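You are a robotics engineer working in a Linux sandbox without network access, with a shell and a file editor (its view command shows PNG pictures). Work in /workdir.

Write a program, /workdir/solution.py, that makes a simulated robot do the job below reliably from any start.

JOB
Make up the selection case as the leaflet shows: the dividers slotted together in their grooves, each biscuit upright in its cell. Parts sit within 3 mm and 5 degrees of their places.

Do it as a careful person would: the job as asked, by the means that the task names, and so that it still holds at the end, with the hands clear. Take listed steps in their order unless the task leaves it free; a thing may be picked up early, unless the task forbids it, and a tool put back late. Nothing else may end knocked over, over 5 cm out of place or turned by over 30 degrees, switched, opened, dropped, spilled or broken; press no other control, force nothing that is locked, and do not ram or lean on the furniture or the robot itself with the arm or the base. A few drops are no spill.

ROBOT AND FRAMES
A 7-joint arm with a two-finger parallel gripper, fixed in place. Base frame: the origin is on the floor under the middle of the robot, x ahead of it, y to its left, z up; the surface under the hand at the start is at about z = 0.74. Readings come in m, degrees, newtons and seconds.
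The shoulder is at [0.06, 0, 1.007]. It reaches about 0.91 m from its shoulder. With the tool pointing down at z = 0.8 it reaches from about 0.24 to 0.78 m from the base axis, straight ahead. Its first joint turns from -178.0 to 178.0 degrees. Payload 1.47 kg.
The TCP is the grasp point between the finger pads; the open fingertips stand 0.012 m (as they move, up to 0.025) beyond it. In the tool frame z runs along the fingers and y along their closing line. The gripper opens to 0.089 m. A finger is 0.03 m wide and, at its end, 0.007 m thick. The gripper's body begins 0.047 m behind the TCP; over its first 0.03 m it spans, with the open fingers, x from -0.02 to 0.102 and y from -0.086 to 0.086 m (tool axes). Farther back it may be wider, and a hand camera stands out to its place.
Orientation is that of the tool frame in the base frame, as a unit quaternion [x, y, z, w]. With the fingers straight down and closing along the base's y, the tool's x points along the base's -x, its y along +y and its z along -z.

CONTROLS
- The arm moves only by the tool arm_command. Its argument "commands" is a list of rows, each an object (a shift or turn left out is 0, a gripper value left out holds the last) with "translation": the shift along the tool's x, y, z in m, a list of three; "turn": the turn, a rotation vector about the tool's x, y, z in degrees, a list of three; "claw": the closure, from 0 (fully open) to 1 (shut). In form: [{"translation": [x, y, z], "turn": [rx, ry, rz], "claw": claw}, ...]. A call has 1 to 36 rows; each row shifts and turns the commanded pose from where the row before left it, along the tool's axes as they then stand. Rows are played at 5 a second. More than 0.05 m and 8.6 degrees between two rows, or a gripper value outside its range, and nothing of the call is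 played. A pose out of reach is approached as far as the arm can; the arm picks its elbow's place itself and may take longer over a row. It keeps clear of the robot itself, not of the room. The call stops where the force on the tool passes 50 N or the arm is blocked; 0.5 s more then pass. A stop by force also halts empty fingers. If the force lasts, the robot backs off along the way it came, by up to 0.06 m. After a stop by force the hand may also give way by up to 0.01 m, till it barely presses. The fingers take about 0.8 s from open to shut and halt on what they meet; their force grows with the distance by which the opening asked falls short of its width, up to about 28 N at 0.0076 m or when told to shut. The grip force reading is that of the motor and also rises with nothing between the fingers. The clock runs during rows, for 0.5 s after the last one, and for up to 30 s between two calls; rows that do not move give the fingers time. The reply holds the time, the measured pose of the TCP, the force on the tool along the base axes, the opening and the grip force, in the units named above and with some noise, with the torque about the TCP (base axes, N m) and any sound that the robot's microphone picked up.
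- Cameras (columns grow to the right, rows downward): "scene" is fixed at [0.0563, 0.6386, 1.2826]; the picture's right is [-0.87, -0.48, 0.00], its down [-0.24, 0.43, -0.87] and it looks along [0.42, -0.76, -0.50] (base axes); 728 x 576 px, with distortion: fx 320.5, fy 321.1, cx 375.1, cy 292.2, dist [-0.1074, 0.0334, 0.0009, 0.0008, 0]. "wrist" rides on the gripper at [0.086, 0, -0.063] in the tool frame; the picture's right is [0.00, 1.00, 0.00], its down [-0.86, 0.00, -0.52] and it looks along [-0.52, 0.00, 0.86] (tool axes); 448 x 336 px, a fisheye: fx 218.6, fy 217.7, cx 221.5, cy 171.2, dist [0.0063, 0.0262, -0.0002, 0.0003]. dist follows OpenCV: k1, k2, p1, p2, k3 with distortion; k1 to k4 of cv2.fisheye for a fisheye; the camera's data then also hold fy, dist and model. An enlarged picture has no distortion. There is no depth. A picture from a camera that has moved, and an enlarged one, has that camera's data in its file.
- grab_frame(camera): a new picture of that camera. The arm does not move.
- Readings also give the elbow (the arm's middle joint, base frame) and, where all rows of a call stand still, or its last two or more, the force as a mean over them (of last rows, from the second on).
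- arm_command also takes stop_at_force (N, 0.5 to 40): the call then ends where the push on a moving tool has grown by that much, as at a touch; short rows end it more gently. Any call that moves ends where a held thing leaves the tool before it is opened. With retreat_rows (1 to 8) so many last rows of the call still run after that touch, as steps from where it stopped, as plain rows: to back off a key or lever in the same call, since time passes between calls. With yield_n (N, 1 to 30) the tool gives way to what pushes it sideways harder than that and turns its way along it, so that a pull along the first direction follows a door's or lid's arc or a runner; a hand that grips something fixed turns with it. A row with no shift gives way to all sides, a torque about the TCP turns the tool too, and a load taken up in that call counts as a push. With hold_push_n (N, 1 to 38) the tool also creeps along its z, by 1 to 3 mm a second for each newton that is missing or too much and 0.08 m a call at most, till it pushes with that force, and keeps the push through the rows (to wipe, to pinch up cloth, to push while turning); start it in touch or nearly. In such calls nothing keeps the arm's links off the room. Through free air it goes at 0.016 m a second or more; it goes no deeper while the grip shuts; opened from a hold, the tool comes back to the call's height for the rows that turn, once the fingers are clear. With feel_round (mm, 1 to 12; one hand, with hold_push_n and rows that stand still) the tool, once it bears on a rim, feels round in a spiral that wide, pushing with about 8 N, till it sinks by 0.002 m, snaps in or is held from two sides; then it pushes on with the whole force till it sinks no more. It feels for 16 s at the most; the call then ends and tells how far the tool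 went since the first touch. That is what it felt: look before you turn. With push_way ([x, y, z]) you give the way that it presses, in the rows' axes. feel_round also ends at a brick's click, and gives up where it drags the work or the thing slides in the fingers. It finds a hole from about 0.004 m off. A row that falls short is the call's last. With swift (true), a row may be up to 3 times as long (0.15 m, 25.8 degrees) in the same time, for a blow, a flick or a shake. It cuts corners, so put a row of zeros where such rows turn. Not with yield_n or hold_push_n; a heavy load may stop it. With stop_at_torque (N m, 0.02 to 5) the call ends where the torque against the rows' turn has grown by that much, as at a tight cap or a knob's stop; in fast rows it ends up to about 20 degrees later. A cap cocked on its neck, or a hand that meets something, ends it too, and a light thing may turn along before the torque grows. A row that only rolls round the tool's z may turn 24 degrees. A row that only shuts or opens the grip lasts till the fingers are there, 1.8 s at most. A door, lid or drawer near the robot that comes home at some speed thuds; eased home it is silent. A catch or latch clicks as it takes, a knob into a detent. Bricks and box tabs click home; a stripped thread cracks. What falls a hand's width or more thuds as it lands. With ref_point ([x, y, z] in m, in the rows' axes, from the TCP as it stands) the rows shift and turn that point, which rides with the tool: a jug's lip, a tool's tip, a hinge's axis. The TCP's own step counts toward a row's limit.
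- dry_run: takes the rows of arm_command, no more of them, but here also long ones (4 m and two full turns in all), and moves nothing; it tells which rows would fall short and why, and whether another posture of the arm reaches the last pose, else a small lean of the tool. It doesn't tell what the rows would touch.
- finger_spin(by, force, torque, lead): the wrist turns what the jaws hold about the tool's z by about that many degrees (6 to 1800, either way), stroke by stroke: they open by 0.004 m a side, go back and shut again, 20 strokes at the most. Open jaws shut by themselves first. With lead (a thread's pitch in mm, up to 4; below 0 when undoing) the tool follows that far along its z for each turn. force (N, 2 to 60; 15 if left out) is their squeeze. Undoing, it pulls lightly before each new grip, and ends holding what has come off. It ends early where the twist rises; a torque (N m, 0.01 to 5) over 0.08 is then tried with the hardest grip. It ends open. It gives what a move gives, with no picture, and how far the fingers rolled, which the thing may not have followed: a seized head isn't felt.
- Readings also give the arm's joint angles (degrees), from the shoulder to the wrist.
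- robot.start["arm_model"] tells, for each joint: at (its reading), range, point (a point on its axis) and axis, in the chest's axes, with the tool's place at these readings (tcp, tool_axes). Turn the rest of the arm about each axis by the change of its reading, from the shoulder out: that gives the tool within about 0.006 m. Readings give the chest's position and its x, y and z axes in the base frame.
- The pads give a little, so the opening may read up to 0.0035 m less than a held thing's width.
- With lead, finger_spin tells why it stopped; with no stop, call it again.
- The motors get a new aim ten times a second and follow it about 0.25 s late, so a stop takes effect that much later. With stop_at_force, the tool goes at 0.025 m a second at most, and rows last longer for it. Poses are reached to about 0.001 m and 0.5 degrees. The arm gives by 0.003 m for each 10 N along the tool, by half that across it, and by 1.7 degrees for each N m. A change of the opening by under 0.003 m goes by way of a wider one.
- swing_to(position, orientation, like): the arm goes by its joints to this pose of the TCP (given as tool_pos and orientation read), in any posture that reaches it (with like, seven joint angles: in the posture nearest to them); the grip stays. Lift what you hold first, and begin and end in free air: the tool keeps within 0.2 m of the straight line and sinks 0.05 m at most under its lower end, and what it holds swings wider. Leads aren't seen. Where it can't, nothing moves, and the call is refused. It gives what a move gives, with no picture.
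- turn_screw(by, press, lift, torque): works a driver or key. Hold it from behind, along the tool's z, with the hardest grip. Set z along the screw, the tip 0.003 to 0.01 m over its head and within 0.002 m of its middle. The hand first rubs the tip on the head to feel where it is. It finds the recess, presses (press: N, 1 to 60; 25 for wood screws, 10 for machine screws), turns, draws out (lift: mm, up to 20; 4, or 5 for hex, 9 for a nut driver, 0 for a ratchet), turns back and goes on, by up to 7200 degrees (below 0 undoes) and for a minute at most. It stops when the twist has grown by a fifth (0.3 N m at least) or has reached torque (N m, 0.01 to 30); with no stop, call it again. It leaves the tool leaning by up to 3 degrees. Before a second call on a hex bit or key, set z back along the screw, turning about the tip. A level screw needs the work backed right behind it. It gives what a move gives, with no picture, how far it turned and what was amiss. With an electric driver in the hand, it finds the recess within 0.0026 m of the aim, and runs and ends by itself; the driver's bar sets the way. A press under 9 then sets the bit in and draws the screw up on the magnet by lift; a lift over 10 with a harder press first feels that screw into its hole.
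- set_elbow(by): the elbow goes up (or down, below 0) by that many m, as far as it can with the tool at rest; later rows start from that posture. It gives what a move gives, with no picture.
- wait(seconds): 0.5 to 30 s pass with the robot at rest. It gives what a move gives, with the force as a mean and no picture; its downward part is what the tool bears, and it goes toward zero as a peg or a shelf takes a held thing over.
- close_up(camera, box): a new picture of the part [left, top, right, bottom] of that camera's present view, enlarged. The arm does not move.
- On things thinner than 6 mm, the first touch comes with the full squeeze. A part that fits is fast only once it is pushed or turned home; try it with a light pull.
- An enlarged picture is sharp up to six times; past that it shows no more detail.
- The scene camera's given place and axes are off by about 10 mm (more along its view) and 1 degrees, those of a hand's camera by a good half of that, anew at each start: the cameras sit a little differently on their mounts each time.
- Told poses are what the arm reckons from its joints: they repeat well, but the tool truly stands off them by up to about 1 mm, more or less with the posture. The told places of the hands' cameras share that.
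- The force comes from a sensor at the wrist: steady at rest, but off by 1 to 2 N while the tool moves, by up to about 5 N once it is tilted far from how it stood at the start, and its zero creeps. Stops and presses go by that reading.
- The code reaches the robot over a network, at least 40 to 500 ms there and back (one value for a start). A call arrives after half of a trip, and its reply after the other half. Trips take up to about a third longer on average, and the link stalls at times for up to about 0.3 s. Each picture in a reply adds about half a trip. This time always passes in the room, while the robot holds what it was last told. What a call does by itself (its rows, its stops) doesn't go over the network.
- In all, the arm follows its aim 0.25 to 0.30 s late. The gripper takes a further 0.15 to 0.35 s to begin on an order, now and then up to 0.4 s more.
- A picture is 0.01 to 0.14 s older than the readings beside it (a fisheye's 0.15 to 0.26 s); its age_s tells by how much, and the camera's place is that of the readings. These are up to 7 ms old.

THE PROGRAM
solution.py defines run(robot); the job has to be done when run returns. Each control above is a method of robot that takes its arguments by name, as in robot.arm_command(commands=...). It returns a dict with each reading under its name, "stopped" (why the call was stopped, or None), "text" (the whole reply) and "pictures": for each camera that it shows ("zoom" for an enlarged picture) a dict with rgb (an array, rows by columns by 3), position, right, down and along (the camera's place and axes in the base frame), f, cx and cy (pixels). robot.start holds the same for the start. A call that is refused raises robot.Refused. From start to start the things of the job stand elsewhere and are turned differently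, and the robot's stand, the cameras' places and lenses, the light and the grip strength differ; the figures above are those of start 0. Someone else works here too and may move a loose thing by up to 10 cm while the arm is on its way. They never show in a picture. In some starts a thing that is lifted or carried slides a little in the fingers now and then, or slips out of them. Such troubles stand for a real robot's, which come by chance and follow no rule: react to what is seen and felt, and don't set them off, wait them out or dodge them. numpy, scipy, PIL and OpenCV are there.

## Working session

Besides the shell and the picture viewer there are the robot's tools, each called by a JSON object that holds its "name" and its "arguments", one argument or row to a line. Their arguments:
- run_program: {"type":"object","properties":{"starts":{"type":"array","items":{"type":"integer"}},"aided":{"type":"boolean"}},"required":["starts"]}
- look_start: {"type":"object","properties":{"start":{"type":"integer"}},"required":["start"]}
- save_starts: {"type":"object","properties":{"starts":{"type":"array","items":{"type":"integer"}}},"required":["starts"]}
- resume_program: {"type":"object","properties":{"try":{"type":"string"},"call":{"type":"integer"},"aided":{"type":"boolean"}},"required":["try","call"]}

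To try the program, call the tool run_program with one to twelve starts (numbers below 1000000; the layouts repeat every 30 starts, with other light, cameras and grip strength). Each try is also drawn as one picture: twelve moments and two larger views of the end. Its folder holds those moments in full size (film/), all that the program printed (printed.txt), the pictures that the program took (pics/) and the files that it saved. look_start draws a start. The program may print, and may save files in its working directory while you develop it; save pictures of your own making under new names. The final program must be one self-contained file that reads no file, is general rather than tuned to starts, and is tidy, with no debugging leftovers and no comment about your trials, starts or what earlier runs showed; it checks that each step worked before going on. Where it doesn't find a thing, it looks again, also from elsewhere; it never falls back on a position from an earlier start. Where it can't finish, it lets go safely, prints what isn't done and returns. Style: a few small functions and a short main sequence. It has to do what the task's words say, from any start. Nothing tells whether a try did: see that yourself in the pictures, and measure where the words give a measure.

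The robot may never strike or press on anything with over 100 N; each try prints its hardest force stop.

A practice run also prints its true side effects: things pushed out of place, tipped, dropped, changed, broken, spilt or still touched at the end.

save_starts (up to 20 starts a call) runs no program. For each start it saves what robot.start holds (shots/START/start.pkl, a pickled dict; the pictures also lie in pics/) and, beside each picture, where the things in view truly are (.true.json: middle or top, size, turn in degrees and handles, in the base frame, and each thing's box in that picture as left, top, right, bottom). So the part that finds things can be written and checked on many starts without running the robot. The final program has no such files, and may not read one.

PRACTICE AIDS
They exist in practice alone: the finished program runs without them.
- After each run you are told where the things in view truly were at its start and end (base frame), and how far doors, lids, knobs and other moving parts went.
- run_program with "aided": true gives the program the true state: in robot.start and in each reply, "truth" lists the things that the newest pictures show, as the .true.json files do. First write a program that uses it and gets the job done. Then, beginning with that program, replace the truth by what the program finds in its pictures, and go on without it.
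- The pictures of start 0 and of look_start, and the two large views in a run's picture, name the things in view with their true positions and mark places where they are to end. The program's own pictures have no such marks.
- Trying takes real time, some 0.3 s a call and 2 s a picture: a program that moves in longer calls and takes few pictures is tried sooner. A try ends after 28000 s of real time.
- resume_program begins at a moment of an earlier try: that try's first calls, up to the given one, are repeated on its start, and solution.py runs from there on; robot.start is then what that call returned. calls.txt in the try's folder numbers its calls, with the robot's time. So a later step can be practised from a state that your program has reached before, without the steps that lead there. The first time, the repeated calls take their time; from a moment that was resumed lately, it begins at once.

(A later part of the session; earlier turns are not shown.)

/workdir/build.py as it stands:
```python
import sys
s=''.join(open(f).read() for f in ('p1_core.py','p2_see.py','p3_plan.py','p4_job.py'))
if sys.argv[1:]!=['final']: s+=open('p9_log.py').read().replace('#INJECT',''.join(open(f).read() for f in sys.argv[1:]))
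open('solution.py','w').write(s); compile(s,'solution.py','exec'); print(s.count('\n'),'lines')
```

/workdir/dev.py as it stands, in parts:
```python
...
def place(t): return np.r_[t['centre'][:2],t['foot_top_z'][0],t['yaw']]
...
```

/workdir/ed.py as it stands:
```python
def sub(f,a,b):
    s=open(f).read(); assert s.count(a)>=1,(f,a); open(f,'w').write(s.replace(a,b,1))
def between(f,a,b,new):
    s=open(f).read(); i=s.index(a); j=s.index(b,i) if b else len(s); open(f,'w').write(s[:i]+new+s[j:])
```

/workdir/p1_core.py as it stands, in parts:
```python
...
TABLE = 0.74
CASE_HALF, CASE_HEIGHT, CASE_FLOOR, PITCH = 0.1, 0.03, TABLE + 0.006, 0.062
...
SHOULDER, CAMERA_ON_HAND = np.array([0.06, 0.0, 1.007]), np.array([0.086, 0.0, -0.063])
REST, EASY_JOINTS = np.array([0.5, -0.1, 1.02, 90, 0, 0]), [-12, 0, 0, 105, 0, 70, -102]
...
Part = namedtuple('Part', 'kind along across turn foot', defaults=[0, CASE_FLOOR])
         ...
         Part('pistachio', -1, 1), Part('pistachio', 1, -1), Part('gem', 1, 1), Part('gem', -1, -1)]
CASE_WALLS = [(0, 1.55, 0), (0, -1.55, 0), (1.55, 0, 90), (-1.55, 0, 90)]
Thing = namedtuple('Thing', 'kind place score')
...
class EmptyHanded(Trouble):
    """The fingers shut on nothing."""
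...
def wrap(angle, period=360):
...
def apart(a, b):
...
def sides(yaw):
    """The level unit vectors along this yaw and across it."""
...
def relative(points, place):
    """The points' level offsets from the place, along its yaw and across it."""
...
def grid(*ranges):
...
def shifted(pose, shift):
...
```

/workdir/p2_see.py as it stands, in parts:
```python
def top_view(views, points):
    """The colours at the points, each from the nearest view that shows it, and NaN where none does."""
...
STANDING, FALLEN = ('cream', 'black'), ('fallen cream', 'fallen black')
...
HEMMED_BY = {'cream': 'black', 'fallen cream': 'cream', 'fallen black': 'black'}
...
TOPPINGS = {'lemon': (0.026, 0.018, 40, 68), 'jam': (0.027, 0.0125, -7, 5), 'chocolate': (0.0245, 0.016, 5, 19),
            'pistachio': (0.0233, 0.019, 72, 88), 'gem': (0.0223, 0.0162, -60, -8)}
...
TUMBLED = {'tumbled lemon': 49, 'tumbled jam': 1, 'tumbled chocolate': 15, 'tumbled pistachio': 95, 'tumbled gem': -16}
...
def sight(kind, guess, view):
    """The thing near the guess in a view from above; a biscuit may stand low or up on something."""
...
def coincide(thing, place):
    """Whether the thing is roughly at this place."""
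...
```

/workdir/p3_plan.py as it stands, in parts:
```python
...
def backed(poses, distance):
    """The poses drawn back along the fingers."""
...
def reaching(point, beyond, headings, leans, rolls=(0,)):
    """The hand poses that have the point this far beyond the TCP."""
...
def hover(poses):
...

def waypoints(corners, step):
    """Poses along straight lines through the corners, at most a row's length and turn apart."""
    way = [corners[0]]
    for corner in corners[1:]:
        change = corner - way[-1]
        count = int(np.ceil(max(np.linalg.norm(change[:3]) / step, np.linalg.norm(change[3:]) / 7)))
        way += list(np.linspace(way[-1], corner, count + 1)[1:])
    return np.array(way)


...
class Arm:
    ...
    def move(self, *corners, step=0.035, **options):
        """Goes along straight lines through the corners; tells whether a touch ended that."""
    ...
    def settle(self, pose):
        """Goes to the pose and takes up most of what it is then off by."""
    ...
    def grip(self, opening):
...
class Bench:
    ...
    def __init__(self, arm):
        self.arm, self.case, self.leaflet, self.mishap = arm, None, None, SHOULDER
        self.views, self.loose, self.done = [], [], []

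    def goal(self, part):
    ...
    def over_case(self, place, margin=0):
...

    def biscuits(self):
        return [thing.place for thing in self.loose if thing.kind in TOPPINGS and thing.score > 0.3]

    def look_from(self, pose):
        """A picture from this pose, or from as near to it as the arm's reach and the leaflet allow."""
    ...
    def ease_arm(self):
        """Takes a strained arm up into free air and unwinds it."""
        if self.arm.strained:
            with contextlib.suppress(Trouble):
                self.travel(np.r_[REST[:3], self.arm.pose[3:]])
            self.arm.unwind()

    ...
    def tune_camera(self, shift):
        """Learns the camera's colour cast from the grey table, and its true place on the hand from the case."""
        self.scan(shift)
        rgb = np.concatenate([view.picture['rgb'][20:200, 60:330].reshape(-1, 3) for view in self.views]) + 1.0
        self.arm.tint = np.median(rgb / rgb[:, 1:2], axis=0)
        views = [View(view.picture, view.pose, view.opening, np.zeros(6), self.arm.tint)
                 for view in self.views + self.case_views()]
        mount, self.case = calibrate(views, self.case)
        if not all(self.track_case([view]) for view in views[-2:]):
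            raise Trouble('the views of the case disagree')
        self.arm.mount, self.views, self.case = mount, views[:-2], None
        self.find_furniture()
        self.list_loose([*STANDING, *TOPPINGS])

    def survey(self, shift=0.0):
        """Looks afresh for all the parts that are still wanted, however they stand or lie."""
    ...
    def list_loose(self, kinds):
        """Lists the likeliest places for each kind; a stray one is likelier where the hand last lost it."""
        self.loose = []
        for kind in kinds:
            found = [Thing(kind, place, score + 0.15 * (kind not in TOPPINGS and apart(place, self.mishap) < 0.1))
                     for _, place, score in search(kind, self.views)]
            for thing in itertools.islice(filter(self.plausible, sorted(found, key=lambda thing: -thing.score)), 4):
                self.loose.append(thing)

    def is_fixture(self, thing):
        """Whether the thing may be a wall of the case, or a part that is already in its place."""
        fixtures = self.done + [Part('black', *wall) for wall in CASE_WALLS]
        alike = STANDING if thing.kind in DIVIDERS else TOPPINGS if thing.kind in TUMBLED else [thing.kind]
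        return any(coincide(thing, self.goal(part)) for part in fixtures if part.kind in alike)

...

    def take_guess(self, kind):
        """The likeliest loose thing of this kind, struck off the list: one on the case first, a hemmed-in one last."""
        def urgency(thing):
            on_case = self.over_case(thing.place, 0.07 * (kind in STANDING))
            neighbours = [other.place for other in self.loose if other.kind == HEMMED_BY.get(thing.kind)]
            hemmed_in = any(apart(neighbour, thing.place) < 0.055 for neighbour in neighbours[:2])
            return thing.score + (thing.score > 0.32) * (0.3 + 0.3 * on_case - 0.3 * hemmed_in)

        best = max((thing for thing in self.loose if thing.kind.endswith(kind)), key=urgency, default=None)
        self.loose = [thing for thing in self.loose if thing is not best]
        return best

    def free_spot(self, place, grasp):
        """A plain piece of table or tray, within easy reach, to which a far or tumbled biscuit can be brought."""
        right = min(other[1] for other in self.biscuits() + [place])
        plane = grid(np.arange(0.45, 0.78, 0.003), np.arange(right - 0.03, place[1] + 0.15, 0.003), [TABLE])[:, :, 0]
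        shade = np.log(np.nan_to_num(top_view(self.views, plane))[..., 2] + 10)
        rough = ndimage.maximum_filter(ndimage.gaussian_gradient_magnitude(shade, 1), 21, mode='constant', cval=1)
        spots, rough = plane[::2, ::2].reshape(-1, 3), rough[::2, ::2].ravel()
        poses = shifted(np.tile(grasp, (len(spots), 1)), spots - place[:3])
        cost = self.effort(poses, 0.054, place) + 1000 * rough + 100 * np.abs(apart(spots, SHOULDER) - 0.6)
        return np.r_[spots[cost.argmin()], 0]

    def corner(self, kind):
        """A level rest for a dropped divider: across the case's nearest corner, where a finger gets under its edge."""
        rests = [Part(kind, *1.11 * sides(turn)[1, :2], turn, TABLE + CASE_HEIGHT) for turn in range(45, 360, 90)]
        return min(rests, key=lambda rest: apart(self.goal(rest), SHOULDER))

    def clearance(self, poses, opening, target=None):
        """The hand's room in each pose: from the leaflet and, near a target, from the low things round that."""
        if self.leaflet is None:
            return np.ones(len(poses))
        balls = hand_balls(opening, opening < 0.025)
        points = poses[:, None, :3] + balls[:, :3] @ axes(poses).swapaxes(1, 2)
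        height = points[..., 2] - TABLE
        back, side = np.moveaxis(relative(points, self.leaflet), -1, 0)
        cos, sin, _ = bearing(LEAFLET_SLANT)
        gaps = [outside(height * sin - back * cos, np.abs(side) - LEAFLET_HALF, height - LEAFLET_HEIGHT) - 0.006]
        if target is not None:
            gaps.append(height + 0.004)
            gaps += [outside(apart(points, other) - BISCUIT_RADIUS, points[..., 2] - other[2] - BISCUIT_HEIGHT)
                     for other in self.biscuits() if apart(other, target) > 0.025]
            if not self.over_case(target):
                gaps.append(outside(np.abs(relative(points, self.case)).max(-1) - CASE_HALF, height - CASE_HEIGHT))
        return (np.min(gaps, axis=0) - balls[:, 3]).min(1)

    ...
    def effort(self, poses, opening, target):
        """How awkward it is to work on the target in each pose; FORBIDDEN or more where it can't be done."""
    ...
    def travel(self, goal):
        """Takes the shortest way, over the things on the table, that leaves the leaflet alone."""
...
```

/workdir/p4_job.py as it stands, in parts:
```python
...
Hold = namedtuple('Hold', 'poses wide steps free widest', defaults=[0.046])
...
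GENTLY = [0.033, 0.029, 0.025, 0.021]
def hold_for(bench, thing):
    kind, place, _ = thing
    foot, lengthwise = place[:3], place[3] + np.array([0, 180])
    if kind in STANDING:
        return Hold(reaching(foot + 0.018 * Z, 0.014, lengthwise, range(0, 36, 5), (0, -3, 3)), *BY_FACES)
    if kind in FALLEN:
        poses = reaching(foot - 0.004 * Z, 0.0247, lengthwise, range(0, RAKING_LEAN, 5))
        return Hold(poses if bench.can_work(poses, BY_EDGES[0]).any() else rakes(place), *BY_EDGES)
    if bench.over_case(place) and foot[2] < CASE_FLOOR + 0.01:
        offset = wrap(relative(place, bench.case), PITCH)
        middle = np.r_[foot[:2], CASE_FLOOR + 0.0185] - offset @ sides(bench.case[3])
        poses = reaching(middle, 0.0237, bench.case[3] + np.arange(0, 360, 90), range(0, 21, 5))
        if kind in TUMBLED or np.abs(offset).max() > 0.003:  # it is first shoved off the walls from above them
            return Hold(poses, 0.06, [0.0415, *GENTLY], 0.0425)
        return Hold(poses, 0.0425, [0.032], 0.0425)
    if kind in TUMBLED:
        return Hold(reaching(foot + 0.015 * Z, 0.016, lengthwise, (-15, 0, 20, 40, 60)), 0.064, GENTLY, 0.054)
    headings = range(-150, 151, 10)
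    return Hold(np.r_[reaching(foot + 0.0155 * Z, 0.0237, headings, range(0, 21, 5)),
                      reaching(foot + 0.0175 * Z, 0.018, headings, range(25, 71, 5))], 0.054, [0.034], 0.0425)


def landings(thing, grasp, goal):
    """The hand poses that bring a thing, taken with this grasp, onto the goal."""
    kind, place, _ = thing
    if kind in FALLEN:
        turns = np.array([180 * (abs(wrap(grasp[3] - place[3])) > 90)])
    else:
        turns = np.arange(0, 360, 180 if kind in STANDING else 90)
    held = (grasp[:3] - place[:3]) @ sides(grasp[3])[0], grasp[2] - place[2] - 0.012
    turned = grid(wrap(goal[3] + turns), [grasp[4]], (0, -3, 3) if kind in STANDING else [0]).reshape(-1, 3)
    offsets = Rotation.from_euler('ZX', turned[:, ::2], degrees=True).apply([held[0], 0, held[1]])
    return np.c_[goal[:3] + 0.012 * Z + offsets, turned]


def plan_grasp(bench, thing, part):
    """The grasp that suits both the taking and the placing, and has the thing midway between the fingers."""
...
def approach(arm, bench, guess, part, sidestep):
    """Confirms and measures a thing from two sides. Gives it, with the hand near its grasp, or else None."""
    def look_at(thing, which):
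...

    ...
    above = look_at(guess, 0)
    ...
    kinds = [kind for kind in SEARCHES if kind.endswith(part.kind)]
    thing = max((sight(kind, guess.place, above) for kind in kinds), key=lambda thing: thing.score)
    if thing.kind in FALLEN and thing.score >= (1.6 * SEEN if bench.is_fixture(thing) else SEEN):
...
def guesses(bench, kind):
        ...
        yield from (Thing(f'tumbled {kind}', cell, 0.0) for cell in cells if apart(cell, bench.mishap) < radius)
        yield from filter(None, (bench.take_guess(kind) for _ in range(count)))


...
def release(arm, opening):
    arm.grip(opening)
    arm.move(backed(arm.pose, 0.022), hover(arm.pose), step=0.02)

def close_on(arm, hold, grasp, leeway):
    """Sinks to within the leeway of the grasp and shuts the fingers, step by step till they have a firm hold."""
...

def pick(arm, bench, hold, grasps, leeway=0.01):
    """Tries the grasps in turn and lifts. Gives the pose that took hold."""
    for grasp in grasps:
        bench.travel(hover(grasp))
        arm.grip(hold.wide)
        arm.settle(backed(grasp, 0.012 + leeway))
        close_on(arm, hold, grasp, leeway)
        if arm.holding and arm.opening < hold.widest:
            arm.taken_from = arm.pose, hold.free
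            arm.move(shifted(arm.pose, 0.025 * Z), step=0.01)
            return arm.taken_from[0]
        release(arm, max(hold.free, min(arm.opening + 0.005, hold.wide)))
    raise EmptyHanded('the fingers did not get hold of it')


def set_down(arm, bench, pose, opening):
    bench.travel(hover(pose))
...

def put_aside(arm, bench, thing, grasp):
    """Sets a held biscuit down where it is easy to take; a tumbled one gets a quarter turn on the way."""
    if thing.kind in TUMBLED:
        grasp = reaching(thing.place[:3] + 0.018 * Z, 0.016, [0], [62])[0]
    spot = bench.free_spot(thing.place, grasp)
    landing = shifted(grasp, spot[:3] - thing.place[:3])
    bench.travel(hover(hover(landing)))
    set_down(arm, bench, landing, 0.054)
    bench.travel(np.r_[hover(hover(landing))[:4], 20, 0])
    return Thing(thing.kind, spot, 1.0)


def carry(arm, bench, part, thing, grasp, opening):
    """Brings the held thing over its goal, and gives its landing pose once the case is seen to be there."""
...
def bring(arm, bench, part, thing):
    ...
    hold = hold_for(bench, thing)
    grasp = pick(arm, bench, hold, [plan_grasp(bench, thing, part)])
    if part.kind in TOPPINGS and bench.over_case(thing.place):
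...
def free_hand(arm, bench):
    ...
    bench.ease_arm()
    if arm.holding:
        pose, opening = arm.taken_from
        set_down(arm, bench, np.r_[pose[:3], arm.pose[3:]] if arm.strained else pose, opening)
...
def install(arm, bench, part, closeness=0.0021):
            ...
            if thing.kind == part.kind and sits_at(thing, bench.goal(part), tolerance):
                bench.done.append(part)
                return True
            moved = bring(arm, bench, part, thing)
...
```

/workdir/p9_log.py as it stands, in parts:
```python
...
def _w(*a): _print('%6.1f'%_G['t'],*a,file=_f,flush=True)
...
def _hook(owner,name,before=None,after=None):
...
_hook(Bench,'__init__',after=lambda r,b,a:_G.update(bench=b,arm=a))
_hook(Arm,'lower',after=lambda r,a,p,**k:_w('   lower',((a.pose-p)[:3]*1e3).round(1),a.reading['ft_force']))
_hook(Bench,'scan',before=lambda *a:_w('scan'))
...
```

```bash
cd /workdir && python3 - <<'E'
from ed import *
sub('p1_core.py',"CASE_WALLS = [(0, 1.55, 0), (0, -1.55, 0), (1.55, 0, 90), (-1.55, 0, 90)]","CASE_WALLS = [wall for out in (-1.55, -1.4, 1.4, 1.55) for wall in (Part('black', 0, out), Part('black', out, 0, 90))]")
sub('p3_plan.py','''        """Whether the thing may be a wall of the case, or a part that is already in its place."""
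        fixtures = self.done + [Part('black', *wall) for wall in CASE_WALLS]
''','''        """Whether the thing may be a wall of the case or its shadow, or a part that is already in its place."""
''')
sub('p3_plan.py','for part in fixtures if part.kind in alike)','for part in self.done + CASE_WALLS if part.kind in alike)')
sub('p3_plan.py','''        self.arm, self.case, self.leaflet, self.mishap = arm, None, None, SHOULDER
        self.views, self.loose, self.done = [], [], []
''','''        self.arm, self.case, self.leaflet, self.mishap = arm, None, None, SHOULDER
        self.views, self.first_seen, self.loose, self.tried, self.done = [], [], [], [], []
''')
sub('p3_plan.py','''    def biscuits(self):
        return [thing.place for thing in self.loose if thing.kind in TOPPINGS and thing.score > 0.3]

''','')
sub('p3_plan.py','''def waypoints(''','''def biscuit_places(things):
    return [thing.place for thing in things if thing.kind in TOPPINGS and thing.score > 0.3]


def waypoints(''')
sub('p3_plan.py','for other in self.biscuits() if apart','for other in biscuit_places(self.loose) if apart')
sub('p3_plan.py','''        self.list_loose([*STANDING, *TOPPINGS])
''','''        self.list_loose([*STANDING, *TOPPINGS])
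        self.first_seen = list(self.loose)
''')
sub('p3_plan.py','self.travel(np.r_[REST[:3], self.arm.pose[3:]])','self.travel(backed(np.r_[REST[:3] + 0.2 * Z, self.arm.pose[3:]], -0.2))')
sub('p3_plan.py','''sorted(found, key=lambda thing: -thing.score)), 4):
                self.loose.append(thing)
''','''sorted(found, key=self.promise, reverse=True)), 4):
                self.loose.append(thing)

    def promise(self, thing):
        """A thing's score, raised for a divider that stands by the first one seen and lowered by each vain visit."""
        racked = thing.kind in STANDING and any(apart(first.place, thing.place) < 0.16 for first in self.first_seen[:1])
        visits = [guess for guess in self.tried if guess.kind == thing.kind and coincide(thing, guess.place)]
        return thing.score + 0.15 * racked - 0.2 * sum(1 - guess.score for guess in visits)
''')
between('p3_plan.py','    def take_guess','    def corner','''    def take_guess(self, kind):
        """The likeliest loose thing of this kind, struck off the list. One that the hand may have left on the case
        comes first, a hemmed-in one last."""
        def urgency(thing):
            on_case = self.arm.taken_from is not None and self.over_case(thing.place, 0.07 * (kind in STANDING))
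            neighbours = [other.place for other in self.loose if other.kind == HEMMED_BY.get(thing.kind)]
            hemmed_in = any(apart(neighbour, thing.place) < 0.055 for neighbour in neighbours[:2])
            return self.promise(thing) + (thing.score > 0.32) * (0.3 + 0.3 * on_case - 0.3 * hemmed_in)

        best = sorted((thing for thing in self.loose if thing.kind.endswith(kind)), key=urgency)[-1:]
        self.loose = [thing for thing in self.loose if not any(thing is guess for guess in best)]
        self.tried += best
        return best

    def free_spot(self, place, poses):
        """A plain piece of table or tray, within easy reach, that has room for these poses about the place."""
        right = min(other[1] for other in biscuit_places(self.first_seen) + [place])
        plane = grid(np.arange(0.4, 0.78, 0.003), np.arange(right - 0.03, self.case[1] + 0.1, 0.003), [TABLE])[:, :, 0]
        shade = np.log(np.nan_to_num(top_view(self.views, plane))[..., 2] + 10)
        rough = ndimage.maximum_filter(ndimage.gaussian_gradient_magnitude(shade, 1), 21, mode='constant', cval=1)
        spots, rough = plane[::2, ::2].reshape(-1, 3), rough[::2, ::2].ravel()
        cost = sum(self.effort(shifted(np.tile(pose, (len(spots), 1)), spots - place[:3]), 0.07, place) for pose in poses)
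        return np.r_[spots[np.argmin(cost + 1000 * rough + 100 * np.abs(apart(spots, SHOULDER) - 0.6))], 0]

''')
sub('p4_job.py','''        yield from filter(None, (bench.take_guess(kind) for _ in range(count)))
''','''        for _ in range(count):
            yield from bench.take_guess(kind)
''')
between('p4_job.py','    if bench.over_case(place) and foot[2] < CASE_FLOOR + 0.01:','def landings','''    offset, headings = wrap(relative(place, bench.case), PITCH), range(-150, 151, 10)
    if bench.over_case(place) and kind in TUMBLED and np.abs(offset).max() > 0.023:  # it can only lie on the walls
        foot = np.r_[foot[:2], TABLE + CASE_HEIGHT]
    if bench.over_case(place) and foot[2] < CASE_FLOOR + 0.01:
        middle = np.r_[foot[:2], CASE_FLOOR + 0.0185] - offset @ sides(bench.case[3])
        poses = reaching(middle, 0.0237, bench.case[3] + np.arange(0, 360, 90), range(0, 21, 5))
        if kind in TUMBLED or np.abs(offset).max() > 0.003:  # it is first shoved off the walls from above them
            return Hold(poses, 0.06, [0.0415, *GENTLY], 0.0425)
        return Hold(poses, 0.0425, [0.032], 0.0425)
    if kind in TUMBLED:
        return Hold(reaching(foot + 0.015 * Z, 0.016, headings, (-15, 0, 20, 40, 60)), 0.064, GENTLY, 0.054)
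    return Hold(np.r_[reaching(foot + 0.0155 * Z, 0.0237, headings, range(0, 21, 5)),
                      reaching(foot + 0.0175 * Z, 0.018, headings, range(25, 71, 5))], 0.054, [0.034], 0.0425)


''')
sub('p4_job.py','thing = max((sight(kind, guess.place, above) for','thing = max((sight(kind, (cup or guess).place, above) for')
between('p4_job.py','def pick(','def set_down','''def pick(arm, bench, hold, grasps, leeway=0.01):
    """Tries the grasps in turn and lifts. Gives the pose that took hold."""
    for grasp in grasps:
        bench.travel(hover(grasp))
        arm.grip(hold.wide)
        arm.settle(backed(grasp, 0.012 + leeway))
        close_on(arm, hold, grasp, leeway)
        if arm.holding and arm.opening < hold.widest:
            taken = arm.pose
            arm.move(shifted(taken, 0.025 * Z), step=0.01)
            return taken
        release(arm, max(hold.free, min(arm.opening + 0.005, hold.wide)))
    raise EmptyHanded('the fingers did not get hold of it')


''')
sub('p4_job.py','''        arm.grip(opening)
        if arm.opening > opening + 0.003:''','''        arm.taken_from = arm.pose, hold.free
        arm.grip(opening)
        if arm.opening > opening + 0.003:''')
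between('p4_job.py','def put_aside','def carry','''def put_aside(arm, bench, thing, grasp):
    """Sets a held biscuit down where it is easy to take again; a tumbled one is tipped over on the way."""
    poses = reaching(thing.place[:3] + 0.018 * Z, 0.016, [-90], [62, -15]) if thing.kind in TUMBLED else [grasp]
    spot = bench.free_spot(thing.place, poses)
    landing = shifted(poses[0], spot[:3] - thing.place[:3])
    bench.travel(hover(hover(landing)))
    set_down(arm, bench, landing, 0.054)
    return Thing(thing.kind, spot, 1.0)


''')
sub('p4_job.py','grasp = pick(arm, bench, hold, [plan_grasp(bench, thing, part)])','grasp = pick(arm, bench, hold, [plan_grasp(bench, thing, part)], 0.025 if thing.kind in TUMBLED else 0.01)')
sub('p4_job.py','def pick(arm, bench, hold, grasps, leeway=0.01)','def pick(arm, bench, hold, grasps, leeway)')
sub('p4_job.py','''                bench.done.append(part)
''','''                bench.done, bench.tried, arm.taken_from = bench.done + [part], [], None
''')
sub('p4_job.py','''    if arm.holding:
        pose, opening = arm.taken_from''','''    if arm.holding and arm.taken_from:
        pose, opening = arm.taken_from''')
sub('p9_log.py',"_hook(Arm,'lower',after=lambda r,a,p,**k:_w('   lower',((a.pose-p)[:3]*1e3).round(1),a.reading['ft_force']))","_hook(Arm,'lower',after=lambda r,a,p,**k:_w('   lower',((a.pose-p)[:3]*1e3).round(1),a.reading['joint angles'] if p[4]>50 else a.reading['ft_force']))")
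sub('inj_case.py','_SEED=0','_SEED=0')
E
python3 build.py inj_case.py
```

```text
1318 lines
```

{"name": "run_program", "arguments": {
  "starts": [6004,6008,503,348,508,509,510,511,512,513],
  "aided": true
}}

```text
start 6004: the program ran to its end; ended at 1075 s after 658 calls; force stops 0; side effects: none; picture: runs/055_start6004/film.png
truly, at the start (base frame, m): selection case middle [0.583, 0.085, 0.755], turned -89.0 degrees; cream divider middle [0.523, 0.304, 0.76], turned -60.0 degrees; cream divider middle [0.558, 0.324, 0.76], turned -60.0 degrees; black divider middle [0.593, 0.344, 0.76], turned -60.0 degrees; black divider middle [0.627, 0.364, 0.76], turned -60.0 degrees; iced gem middle [0.581, -0.158, 0.757], turned 78.0 degrees; chocolate cup middle [0.349, -0.233, 0.754], turned 18.0 degrees; pistachio macaron middle [0.649, -0.211, 0.757], turned 101.0 degrees; jam drop middle [0.57, -0.24, 0.757], turned 124.0 degrees; lemon round middle [0.764, -0.16, 0.754], turned 139.0 degrees; jam drop middle [0.383, 0.074, 0.754], turned 130.0 degrees; pistachio macaron middle [0.753, -0.279, 0.754], turned -117.0 degrees; chocolate cup middle [0.4, -0.012, 0.754], turned 108.0 degrees; iced gem middle [0.511, -0.17, 0.757], turned -15.0 degrees; baking tray middle [0.593, -0.152, 0.744], turned -90.0 degrees; divider rack middle [0.575, 0.334, 0.748], turned -60.0 degrees
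truly, at the end (base frame, m): selection case middle [0.581, 0.085, 0.755], turned -89.0 degrees; cream divider middle [0.613, 0.085, 0.758], turned -89.0 degrees; cream divider middle [0.55, 0.084, 0.758], turned -89.0 degrees; black divider middle [0.582, 0.054, 0.758], turned 1.0 degrees; black divider middle [0.581, 0.116, 0.758], turned -179.0 degrees; iced gem middle [0.645, 0.022, 0.759], turned 80.0 degrees; chocolate cup middle [0.688, -0.192, 0.763], turned 118.0 degrees; pistachio macaron middle [0.642, 0.148, 0.759], turned -178.0 degrees; jam drop middle [0.58, 0.145, 0.759], turned 112.0 degrees; lemon round middle [0.581, 0.085, 0.759], turned -142.0 degrees; jam drop middle [0.581, 0.022, 0.759], turned 130.0 degrees; pistachio macaron middle [0.519, 0.022, 0.759], turned -46.0 degrees; chocolate cup middle [0.52, 0.084, 0.759], turned 108.0 degrees; iced gem middle [0.518, 0.146, 0.759], turned -8.0 degrees; baking tray middle [0.593, -0.152, 0.744], turned -90.0 degrees; selection leaflet middle [0.846, 0.111, 0.873], turned -89.0 degrees

start 6008: the program ran to its end; ended at 995 s after 496 calls; force stops 0; side effects: none; picture: runs/055_start6008/film.png
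truly, at the start (base frame, m): selection case middle [0.499, 0.166, 0.755], turned -1.0 degrees; cream divider middle [0.572, 0.399, 0.76], turned -87.0 degrees; cream divider middle [0.612, 0.401, 0.76], turned -87.0 degrees; black divider middle [0.652, 0.402, 0.76], turned -87.0 degrees; black divider middle [0.692, 0.404, 0.76], turned -87.0 degrees; iced gem middle [0.361, -0.14, 0.754], turned 45.0 degrees; chocolate cup middle [0.576, -0.174, 0.757], turned -10.0 degrees; pistachio macaron middle [0.668, -0.053, 0.757], turned -175.0 degrees; jam drop middle [0.642, -0.179, 0.757], turned -66.0 degrees; lemon round middle [0.766, -0.235, 0.754], turned -168.0 degrees; jam drop middle [0.676, 0.105, 0.754], turned 20.0 degrees; pistachio macaron middle [0.552, -0.107, 0.757], turned 165.0 degrees; chocolate cup middle [0.44, -0.203, 0.754], turned 61.0 degrees; iced gem middle [0.817, -0.169, 0.754], turned -87.0 degrees; baking tray middle [0.593, -0.102, 0.744], turned -90.0 degrees
truly, at the end (base frame, m): selection case middle [0.499, 0.165, 0.755], turned -2.0 degrees; cream divider middle [0.5, 0.196, 0.758], turned -2.0 degrees; cream divider middle [0.499, 0.134, 0.758], turned -2.0 degrees; black divider middle [0.468, 0.165, 0.758], turned -92.0 degrees; black divider middle [0.53, 0.164, 0.758], turned -92.0 degrees; iced gem middle [0.436, 0.105, 0.759], turned 43.0 degrees; chocolate cup middle [0.501, 0.228, 0.759], turned 26.0 degrees; pistachio macaron middle [0.561, 0.102, 0.759], turned -176.0 degrees; jam drop middle [0.561, 0.164, 0.759], turned -68.0 degrees; lemon round middle [0.499, 0.165, 0.759], turned -100.0 degrees; jam drop middle [0.438, 0.167, 0.759], turned 18.0 degrees; pistachio macaron middle [0.438, 0.229, 0.759],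 turned 164.0 degrees; chocolate cup middle [0.498, 0.104, 0.759], turned 58.0 degrees; iced gem middle [0.561, 0.227, 0.759], turned -78.0 degrees; baking tray middle [0.593, -0.102, 0.744], turned -90.0 degrees

start 503: the program ran to its end; ended at 1093 s after 612 calls; force stops 0; side effects: none; picture: runs/055_start503/film.png
truly, at the start (base frame, m): selection case middle [0.611, 0.159, 0.755], turned -94.0 degrees; cream divider middle [0.478, 0.407, 0.76], turned -107.0 degrees; cream divider middle [0.516, 0.395, 0.76], turned -107.0 degrees; black divider middle [0.555, 0.383, 0.76], turned -107.0 degrees; black divider middle [0.593, 0.372, 0.76], turned -107.0 degrees; iced gem middle [0.594, -0.101, 0.757], turned 66.0 degrees; chocolate cup middle [0.435, 0.196, 0.754], turned -37.0 degrees; pistachio macaron middle [0.405, -0.073, 0.754], turned 57.0 degrees; jam drop middle [0.646, -0.169, 0.757], turned -44.0 degrees; lemon round middle [0.308, -0.033, 0.754], turned -157.0 degrees; jam drop middle [0.839, -0.062, 0.754], turned 121.0 degrees; pistachio macaron middle [0.401, 0.097, 0.754], turned 32.0 degrees; chocolate cup middle [0.757, -0.205, 0.754], turned -140.0 degrees; iced gem middle [0.429, -0.149, 0.754], turned 64.0 degrees; baking tray middle [0.593, -0.102, 0.744], turned -90.0 degrees
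truly, at the end (base frame, m): selection case middle [0.61, 0.159, 0.755], turned -93.0 degrees; cream divider middle [0.579, 0.161, 0.758], turned -93.0 degrees; cream divider middle [0.641, 0.157, 0.758], turned -93.0 degrees; black divider middle [0.612, 0.19, 0.758], turned 177.0 degrees; black divider middle [0.608, 0.129, 0.758], turned 177.0 degrees; iced gem middle [0.551, 0.225, 0.759], turned 61.0 degrees; chocolate cup middle [0.672, 0.156, 0.759], turned -38.0 degrees; pistachio macaron middle [0.676, 0.217, 0.759], turned -70.0 degrees; jam drop middle [0.606, 0.096, 0.759], turned -47.0 degrees; lemon round middle [0.61, 0.16, 0.759], turned -160.0 degrees; jam drop middle [0.614, 0.22, 0.759], turned -25.0 degrees; pistachio macaron middle [0.545, 0.101, 0.759], turned 30.0 degrees; chocolate cup middle [0.548, 0.163, 0.759], turned -82.0 degrees; iced gem middle [0.668, 0.094, 0.759], turned -117.0 degrees; baking tray middle [0.607, -0.102, 0.744], turned -91.0 degrees

start 348: the program ran to its end; ended at 730 s after 450 calls; force stops 0; side effects: none; picture: runs/055_start348/film.png
truly, at the start (base frame, m): selection case middle [0.732, 0.205, 0.755], turned -2.0 degrees; cream divider middle [0.504, 0.419, 0.76], turned -61.0 degrees; cream divider middle [0.539, 0.438, 0.76], turned -61.0 degrees; black divider middle [0.574, 0.458, 0.76], turned -61.0 degrees; black divider middle [0.609, 0.477, 0.76], turned -61.0 degrees; iced gem middle [0.67, -0.129, 0.757], turned 1.0 degrees; chocolate cup middle [0.687, 0.013, 0.757], turned -65.0 degrees; pistachio macaron middle [0.463, -0.1, 0.754], turned 55.0 degrees; jam drop middle [0.487, -0.185, 0.754], turned -81.0 degrees; lemon round middle [0.732, -0.055,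 0.757], turned 64.0 degrees; jam drop middle [0.667, -0.187, 0.754], turned 81.0 degrees; pistachio macaron middle [0.451, 0.059, 0.754], turned 164.0 degrees; chocolate cup middle [0.466, 0.187, 0.754], turned -15.0 degrees; iced gem middle [0.766, 0.018, 0.757], turned 26.0 degrees; baking tray middle [0.693, -0.052, 0.744], turned -90.0 degrees
truly, at the end (base frame, m): selection case middle [0.732, 0.204, 0.755], turned -2.0 degrees; cream divider middle [0.734, 0.236, 0.758], turned -2.0 degrees; cream divider middle [0.732, 0.174, 0.758], turned -2.0 degrees; black divider middle [0.701, 0.206, 0.758], turned -92.0 degrees; black divider middle [0.763, 0.203, 0.758], turned -92.0 degrees; iced gem middle [0.668, 0.146, 0.759], turned -1.0 degrees; chocolate cup middle [0.736, 0.267, 0.759], turned 23.0 degrees; pistachio macaron middle [0.794, 0.14, 0.759], turned 86.0 degrees; jam drop middle [0.796, 0.203, 0.759], turned 8.0 degrees; lemon round middle [0.732, 0.205, 0.759], turned 60.0 degrees; jam drop middle [0.671, 0.208, 0.759], turned 75.0 degrees; pistachio macaron middle [0.673, 0.27, 0.759], turned 163.0 degrees; chocolate cup middle [0.731, 0.143, 0.759], turned -16.0 degrees; iced gem middle [0.798, 0.263, 0.759], turned 100.0 degrees; baking tray middle [0.693, -0.052, 0.744], turned -90.0 degrees

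start 508: the program ran to its end; ended at 982 s after 543 calls; force stops 0; side effects: none; picture: runs/055_start508/film.png
truly, at the start (base frame, m): selection case middle [0.587, 0.155, 0.755], turned -81.0 degrees; cream divider middle [0.461, 0.419, 0.76], turned -93.0 degrees; cream divider middle [0.501, 0.417, 0.76], turned -93.0 degrees; black divider middle [0.54, 0.415, 0.76], turned -93.0 degrees; black divider middle [0.58, 0.413, 0.76], turned -93.0 degrees; iced gem middle [0.777, -0.124, 0.754], turned -173.0 degrees; chocolate cup middle [0.622, -0.046, 0.757], turned 161.0 degrees; pistachio macaron middle [0.767, -0.227, 0.754], turned -73.0 degrees; jam drop middle [0.402, -0.156, 0.754], turned -52.0 degrees; lemon round middle [0.528, -0.18, 0.757], turned -25.0 degrees; jam drop middle [0.421, 0.174, 0.754], turned 147.0 degrees; pistachio macaron middle [0.371, 0.054, 0.754], turned 158.0 degrees; chocolate cup middle [0.531, -0.09, 0.757], turned -12.0 degrees; iced gem middle [0.657, -0.151, 0.757], turned 99.0 degrees; baking tray middle [0.604, -0.091, 0.744], turned -91.0 degrees
truly, at the end (base frame, m): selection case middle [0.587, 0.155, 0.755], turned -81.0 degrees; cream divider middle [0.556, 0.151, 0.758], turned -81.0 degrees; cream divider middle [0.618, 0.16, 0.758], turned -81.0 degrees; black divider middle [0.583, 0.186, 0.758], turned 9.0 degrees; black divider middle [0.592, 0.124, 0.758], turned -171.0 degrees; iced gem middle [0.657, 0.104, 0.759], turned -42.0 degrees; chocolate cup middle [0.526, 0.146, 0.759], turned -47.0 degrees; pistachio macaron middle [0.64, 0.225, 0.759], turned -78.0 degrees; jam drop middle [0.579, 0.216, 0.759], turned -45.0 degrees; lemon round middle [0.587,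 0.155, 0.759], turned 52.0 degrees; jam drop middle [0.597, 0.094, 0.759], turned 155.0 degrees; pistachio macaron middle [0.535, 0.086, 0.759], turned 165.0 degrees; chocolate cup middle [0.649, 0.163, 0.759], turned -4.0 degrees; iced gem middle [0.516, 0.206, 0.759], turned 108.0 degrees; baking tray middle [0.608, -0.096, 0.744], turned -91.0 degrees

start 509: the program ran to its end; ended at 992 s after 527 calls; force stops 0; side effects: none; picture: runs/055_start509/film.png
truly, at the start (base frame, m): selection case middle [0.609, 0.113, 0.755], turned -94.0 degrees; cream divider middle [0.554, 0.347, 0.76], turned -85.0 degrees; cream divider middle [0.594, 0.351, 0.76], turned -85.0 degrees; black divider middle [0.634, 0.355, 0.76], turned -85.0 degrees; black divider middle [0.674, 0.358, 0.76], turned -85.0 degrees; iced gem middle [0.675, -0.067, 0.757], turned 84.0 degrees; chocolate cup middle [0.775, -0.235, 0.754], turned 151.0 degrees; pistachio macaron middle [0.626, -0.285, 0.754], turned -2.0 degrees; jam drop middle [0.37, -0.133, 0.754], turned -56.0 degrees; lemon round middle [0.704, -0.288, 0.754], turned -100.0 degrees; jam drop middle [0.524, -0.126, 0.757], turned 73.0 degrees; pistachio macaron middle [0.651, -0.21, 0.757], turned 177.0 degrees; chocolate cup middle [0.367, 0.058, 0.754], turned -66.0 degrees; iced gem middle [0.595, -0.089, 0.757], turned 89.0 degrees; divider rack middle [0.614, 0.353, 0.748], turned -85.0 degrees; fuse cap middle [0.528, 0.511, 0.751], turned 90.0 degrees
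truly, at the end (base frame, m): selection case middle [0.609, 0.113, 0.755], turned -95.0 degrees; cream divider middle [0.578, 0.115, 0.758], turned -95.0 degrees; cream divider middle [0.64, 0.11, 0.758], turned -94.0 degrees; black divider middle [0.606, 0.082, 0.758], turned -5.0 degrees; black divider middle [0.611, 0.143, 0.758], turned -4.0 degrees; iced gem middle [0.675, -0.067, 0.757], turned 84.0 degrees; chocolate cup middle [0.775, -0.235, 0.754], turned 151.0 degrees; pistachio macaron middle [0.626, -0.285, 0.754], turned -2.0 degrees; jam drop middle [0.493, 0.151, 0.759], turned -100.0 degrees; lemon round middle [0.609, 0.114, 0.759], turned -107.0 degrees; jam drop middle [0.604, 0.051, 0.759], turned 69.0 degrees; pistachio macaron middle [0.651, -0.21, 0.757], turned 178.0 degrees; chocolate cup middle [0.367, 0.058, 0.754], turned -66.0 degrees; iced gem middle [0.595, -0.089, 0.757], turned 89.0 degrees; baking tray middle [0.593, -0.152, 0.744], turned -90.0 degrees; selection leaflet middle [0.855, 0.058, 0.873], turned -90.0 degrees

start 510: the program ran to its end; ended at 728 s after 455 calls; force stops 0; side effects: none; picture: runs/055_start510/film.png
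truly, at the start (base frame, m): selection case middle [0.597, 0.047, 0.755], turned -98.0 degrees; cream divider middle [0.568, 0.287, 0.76], turned -66.0 degrees; cream divider middle [0.605, 0.303, 0.76], turned -66.0 degrees; black divider middle [0.641, 0.319, 0.76], turned -66.0 degrees; black divider middle [0.678, 0.335, 0.76], turned -66.0 degrees; iced gem middle [0.652, -0.277, 0.757], turned 69.0 degrees; chocolate cup middle [0.36, 0.091, 0.754], turned -144.0 degrees; pistachio macaron middle [0.786, -0.192, 0.754], turned 39.0 degrees; jam drop middle [0.329, -0.243, 0.754], turned 66.0 degrees; lemon round middle [0.82, -0.29, 0.754], turned -80.0 degrees; jam drop middle [0.529, -0.131, 0.757], turned -56.0 degrees; pistachio macaron middle [0.687, -0.13, 0.757], turned -33.0 degrees; chocolate cup middle [0.402, -0.166, 0.754], turned 4.0 degrees; iced gem middle [0.412, -0.012, 0.754], turned 157.0 degrees; divider rack middle [0.623, 0.311, 0.748], turned -66.0 degrees; fuse cap middle [0.528, 0.461, 0.751], turned 90.0 degrees
truly, at the end (base frame, m): selection case middle [0.597, 0.047, 0.755], turned -98.0 degrees; cream divider middle [0.566, 0.051, 0.758], turned -98.0 degrees; cream divider middle [0.628, 0.042, 0.758], turned -98.0 degrees; black divider middle [0.602, 0.077, 0.758], turned -8.0 degrees; black divider middle [0.593, 0.016, 0.758], turned -8.0 degrees; iced gem middle [0.545, 0.116, 0.759], turned 61.0 degrees; chocolate cup middle [0.661, 0.038, 0.759], turned -152.0 degrees; pistachio macaron middle [0.667, 0.099, 0.759], turned 112.0 degrees; jam drop middle [0.589, -0.016, 0.759], turned 49.0 degrees; lemon round middle [0.597, 0.047, 0.759], turned -86.0 degrees; jam drop middle [0.606, 0.108, 0.759], turned -64.0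 degrees; pistachio macaron middle [0.53, -0.006, 0.759], turned -50.0 degrees; chocolate cup middle [0.536, 0.055, 0.759], turned -3.0 degrees; iced gem middle [0.651, -0.024, 0.759], turned 139.0 degrees; baking tray middle [0.593, -0.202, 0.744], turned -90.0 degrees

start 511: the program ran to its end; ended at 978 s after 563 calls; force stops 0; side effects: none; picture: runs/055_start511/film.png
truly, at the start (base frame, m): selection case middle [0.594, 0.262, 0.755], turned -94.0 degrees; cream divider middle [0.533, 0.494, 0.76], turned -97.0 degrees; cream divider middle [0.572, 0.489, 0.76], turned -97.0 degrees; black divider middle [0.612, 0.484, 0.76], turned -97.0 degrees; black divider middle [0.652, 0.48, 0.76], turned -97.0 degrees; iced gem middle [0.428, 0.309, 0.754], turned 7.0 degrees; chocolate cup middle [0.356, 0.217, 0.754], turned -145.0 degrees; pistachio macaron middle [0.508, 0.075, 0.757], turned 169.0 degrees; jam drop middle [0.587, -0.146, 0.754], turned -158.0 degrees; lemon round middle [0.729, -0.124, 0.754], turned 49.0 degrees; jam drop middle [0.374, 0.059, 0.754], turned -135.0 degrees; pistachio macaron middle [0.764, -0.036, 0.754], turned 180.0 degrees; chocolate cup middle [0.434, -0.073, 0.754], turned -74.0 degrees; iced gem middle [0.607, 0.052, 0.757], turned 152.0 degrees; baking tray middle [0.593, -0.002, 0.744], turned -90.0 degrees
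truly, at the end (base frame, m): selection case middle [0.594, 0.262, 0.755], turned -94.0 degrees; cream divider middle [0.563, 0.264, 0.758], turned -94.0 degrees; cream divider middle [0.625, 0.26, 0.758], turned -94.0 degrees; black divider middle [0.592, 0.231, 0.758], turned 176.0 degrees; black divider middle [0.596, 0.293, 0.758], turned 176.0 degrees; iced gem middle [0.652, 0.196, 0.759], turned -84.0 degrees; chocolate cup middle [0.533, 0.266, 0.759], turned 30.0 degrees; pistachio macaron middle [0.53, 0.204, 0.759], turned 158.0 degrees; jam drop middle [0.599, 0.323, 0.759], turned -163.0 degrees; lemon round middle [0.595, 0.262, 0.759], turned 45.0 degrees; jam drop middle [0.59, 0.199, 0.759], turned -138.0 degrees; pistachio macaron middle [0.662, 0.32, 0.759], turned -163.0 degrees; chocolate cup middle [0.657, 0.258, 0.759], turned -79.0 degrees; iced gem middle [0.536, 0.328, 0.759], turned 143.0 degrees; baking tray middle [0.603, 0.003, 0.744], turned -88.0 degrees

start 512: the program ran to its end; ended at 934 s after 552 calls; force stops 0; side effects: none; picture: runs/055_start512/film.png
truly, at the start (base frame, m): selection case middle [0.611, 0.048, 0.755], turned -77.0 degrees; cream divider middle [0.566, 0.282, 0.76], turned -85.0 degrees; cream divider middle [0.605, 0.286, 0.76], turned -85.0 degrees; black divider middle [0.645, 0.289, 0.76], turned -85.0 degrees; black divider middle [0.685, 0.293, 0.76], turned -85.0 degrees; iced gem middle [0.369, -0.186, 0.754], turned -41.0 degrees; chocolate cup middle [0.398, -0.309, 0.754], turned -53.0 degrees; pistachio macaron middle [0.536, -0.273, 0.757], turned 110.0 degrees; jam drop middle [0.416, -0.095, 0.754], turned 74.0 degrees; lemon round middle [0.63, -0.284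, 0.757], turned -7.0 degrees; jam drop middle [0.856, -0.208, 0.754], turned 109.0 degrees; pistachio macaron middle [0.428, 0.125, 0.754], turned -31.0 degrees; chocolate cup middle [0.443, 0.034, 0.754], turned 13.0 degrees; iced gem middle [0.596, -0.198, 0.757], turned 102.0 degrees; divider rack middle [0.625, 0.288, 0.748], turned -85.0 degrees; fuse cap middle [0.528, 0.461, 0.751], turned 90.0 degrees
truly, at the end (base frame, m): selection case middle [0.609, 0.048, 0.755], turned -77.0 degrees; cream divider middle [0.579, 0.041, 0.758], turned -77.0 degrees; cream divider middle [0.64, 0.055, 0.758], turned -77.0 degrees; black divider middle [0.616, 0.018, 0.758], turned -167.0 degrees; black divider middle [0.603, 0.078, 0.758], turned 13.0 degrees; iced gem middle [0.682, 0.002, 0.759], turned -28.0 degrees; chocolate cup middle [0.669, 0.063, 0.759], turned 24.0 degrees; pistachio macaron middle [0.656, 0.123, 0.759], turned 122.0 degrees; jam drop middle [0.596, 0.109, 0.759], turned 46.0 degrees; lemon round middle [0.61, 0.048, 0.759], turned 68.0 degrees; jam drop middle [0.623, -0.012, 0.759], turned 153.0 degrees; pistachio macaron middle [0.562, -0.026, 0.759], turned -20.0 degrees; chocolate cup middle [0.55, 0.035, 0.759], turned 86.0 degrees; iced gem middle [0.536, 0.094, 0.759], turned 37.0 degrees; baking tray middle [0.594, -0.202, 0.744], turned -90.0 degrees; selection leaflet middle [0.848, 0.055, 0.873], turned -90.0 degrees

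start 513: the program ran to its end; ended at 840 s after 409 calls; force stops 0; side effects: none; picture: runs/055_start513/film.png
truly, at the start (base frame, m): selection case middle [0.52, 0.055, 0.755], turned -79.0 degrees; cream divider middle [0.585, 0.308, 0.76], turned -103.0 degrees; cream divider middle [0.624, 0.299, 0.76], turned -103.0 degrees; black divider middle [0.663, 0.29, 0.76], turned -103.0 degrees; black divider middle [0.702, 0.281, 0.76], turned -103.0 degrees; iced gem middle [0.594, -0.185, 0.757], turned 3.0 degrees; chocolate cup middle [0.52, -0.132, 0.757], turned 127.0 degrees; pistachio macaron middle [0.671, -0.114, 0.757], turned -133.0 degrees; jam drop middle [0.804, -0.248, 0.754], turned -8.0 degrees; lemon round middle [0.546, -0.256, 0.757], turned -115.0 degrees; jam drop middle [0.689, -0.026, 0.754], turned -131.0 degrees; pistachio macaron middle [0.575, -0.338, 0.754], turned 118.0 degrees; chocolate cup middle [0.365, -0.284, 0.754], turned 36.0 degrees; iced gem middle [0.397, -0.108, 0.754], turned 75.0 degrees; baking tray middle [0.593, -0.202, 0.744], turned -90.0 degrees
truly, at the end (base frame, m): selection case middle [0.521, 0.055, 0.755], turned -79.0 degrees; cream divider middle [0.49, 0.048, 0.758], turned -79.0 degrees; cream divider middle [0.551, 0.06, 0.758], turned -79.0 degrees; black divider middle [0.526, 0.024, 0.758], turned -169.0 degrees; black divider middle [0.515, 0.085, 0.758], turned -169.0 degrees; iced gem middle [0.594, -0.185, 0.757], turned 3.0 degrees; chocolate cup middle [0.52, -0.132, 0.757], turned 127.0 degrees; pistachio macaron middle [0.671, -0.114, 0.757], turned -133.0 degrees; jam drop middle [0.51, 0.115, 0.759], turned 179.0 degrees; lemon round middle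 [0.521, 0.056, 0.759], turned -126.0 degrees; jam drop middle [0.533, -0.006, 0.759], turned -139.0 degrees; pistachio macaron middle [0.575, -0.338, 0.754], turned 118.0 degrees; chocolate cup middle [0.365, -0.284, 0.754], turned 36.0 degrees; iced gem middle [0.397, -0.108, 0.754], turned 75.0 degrees; baking tray middle [0.593, -0.202, 0.744], turned -90.0 degrees; selection leaflet middle [0.869, 0.041, 0.873], turned -88.0 degrees
```

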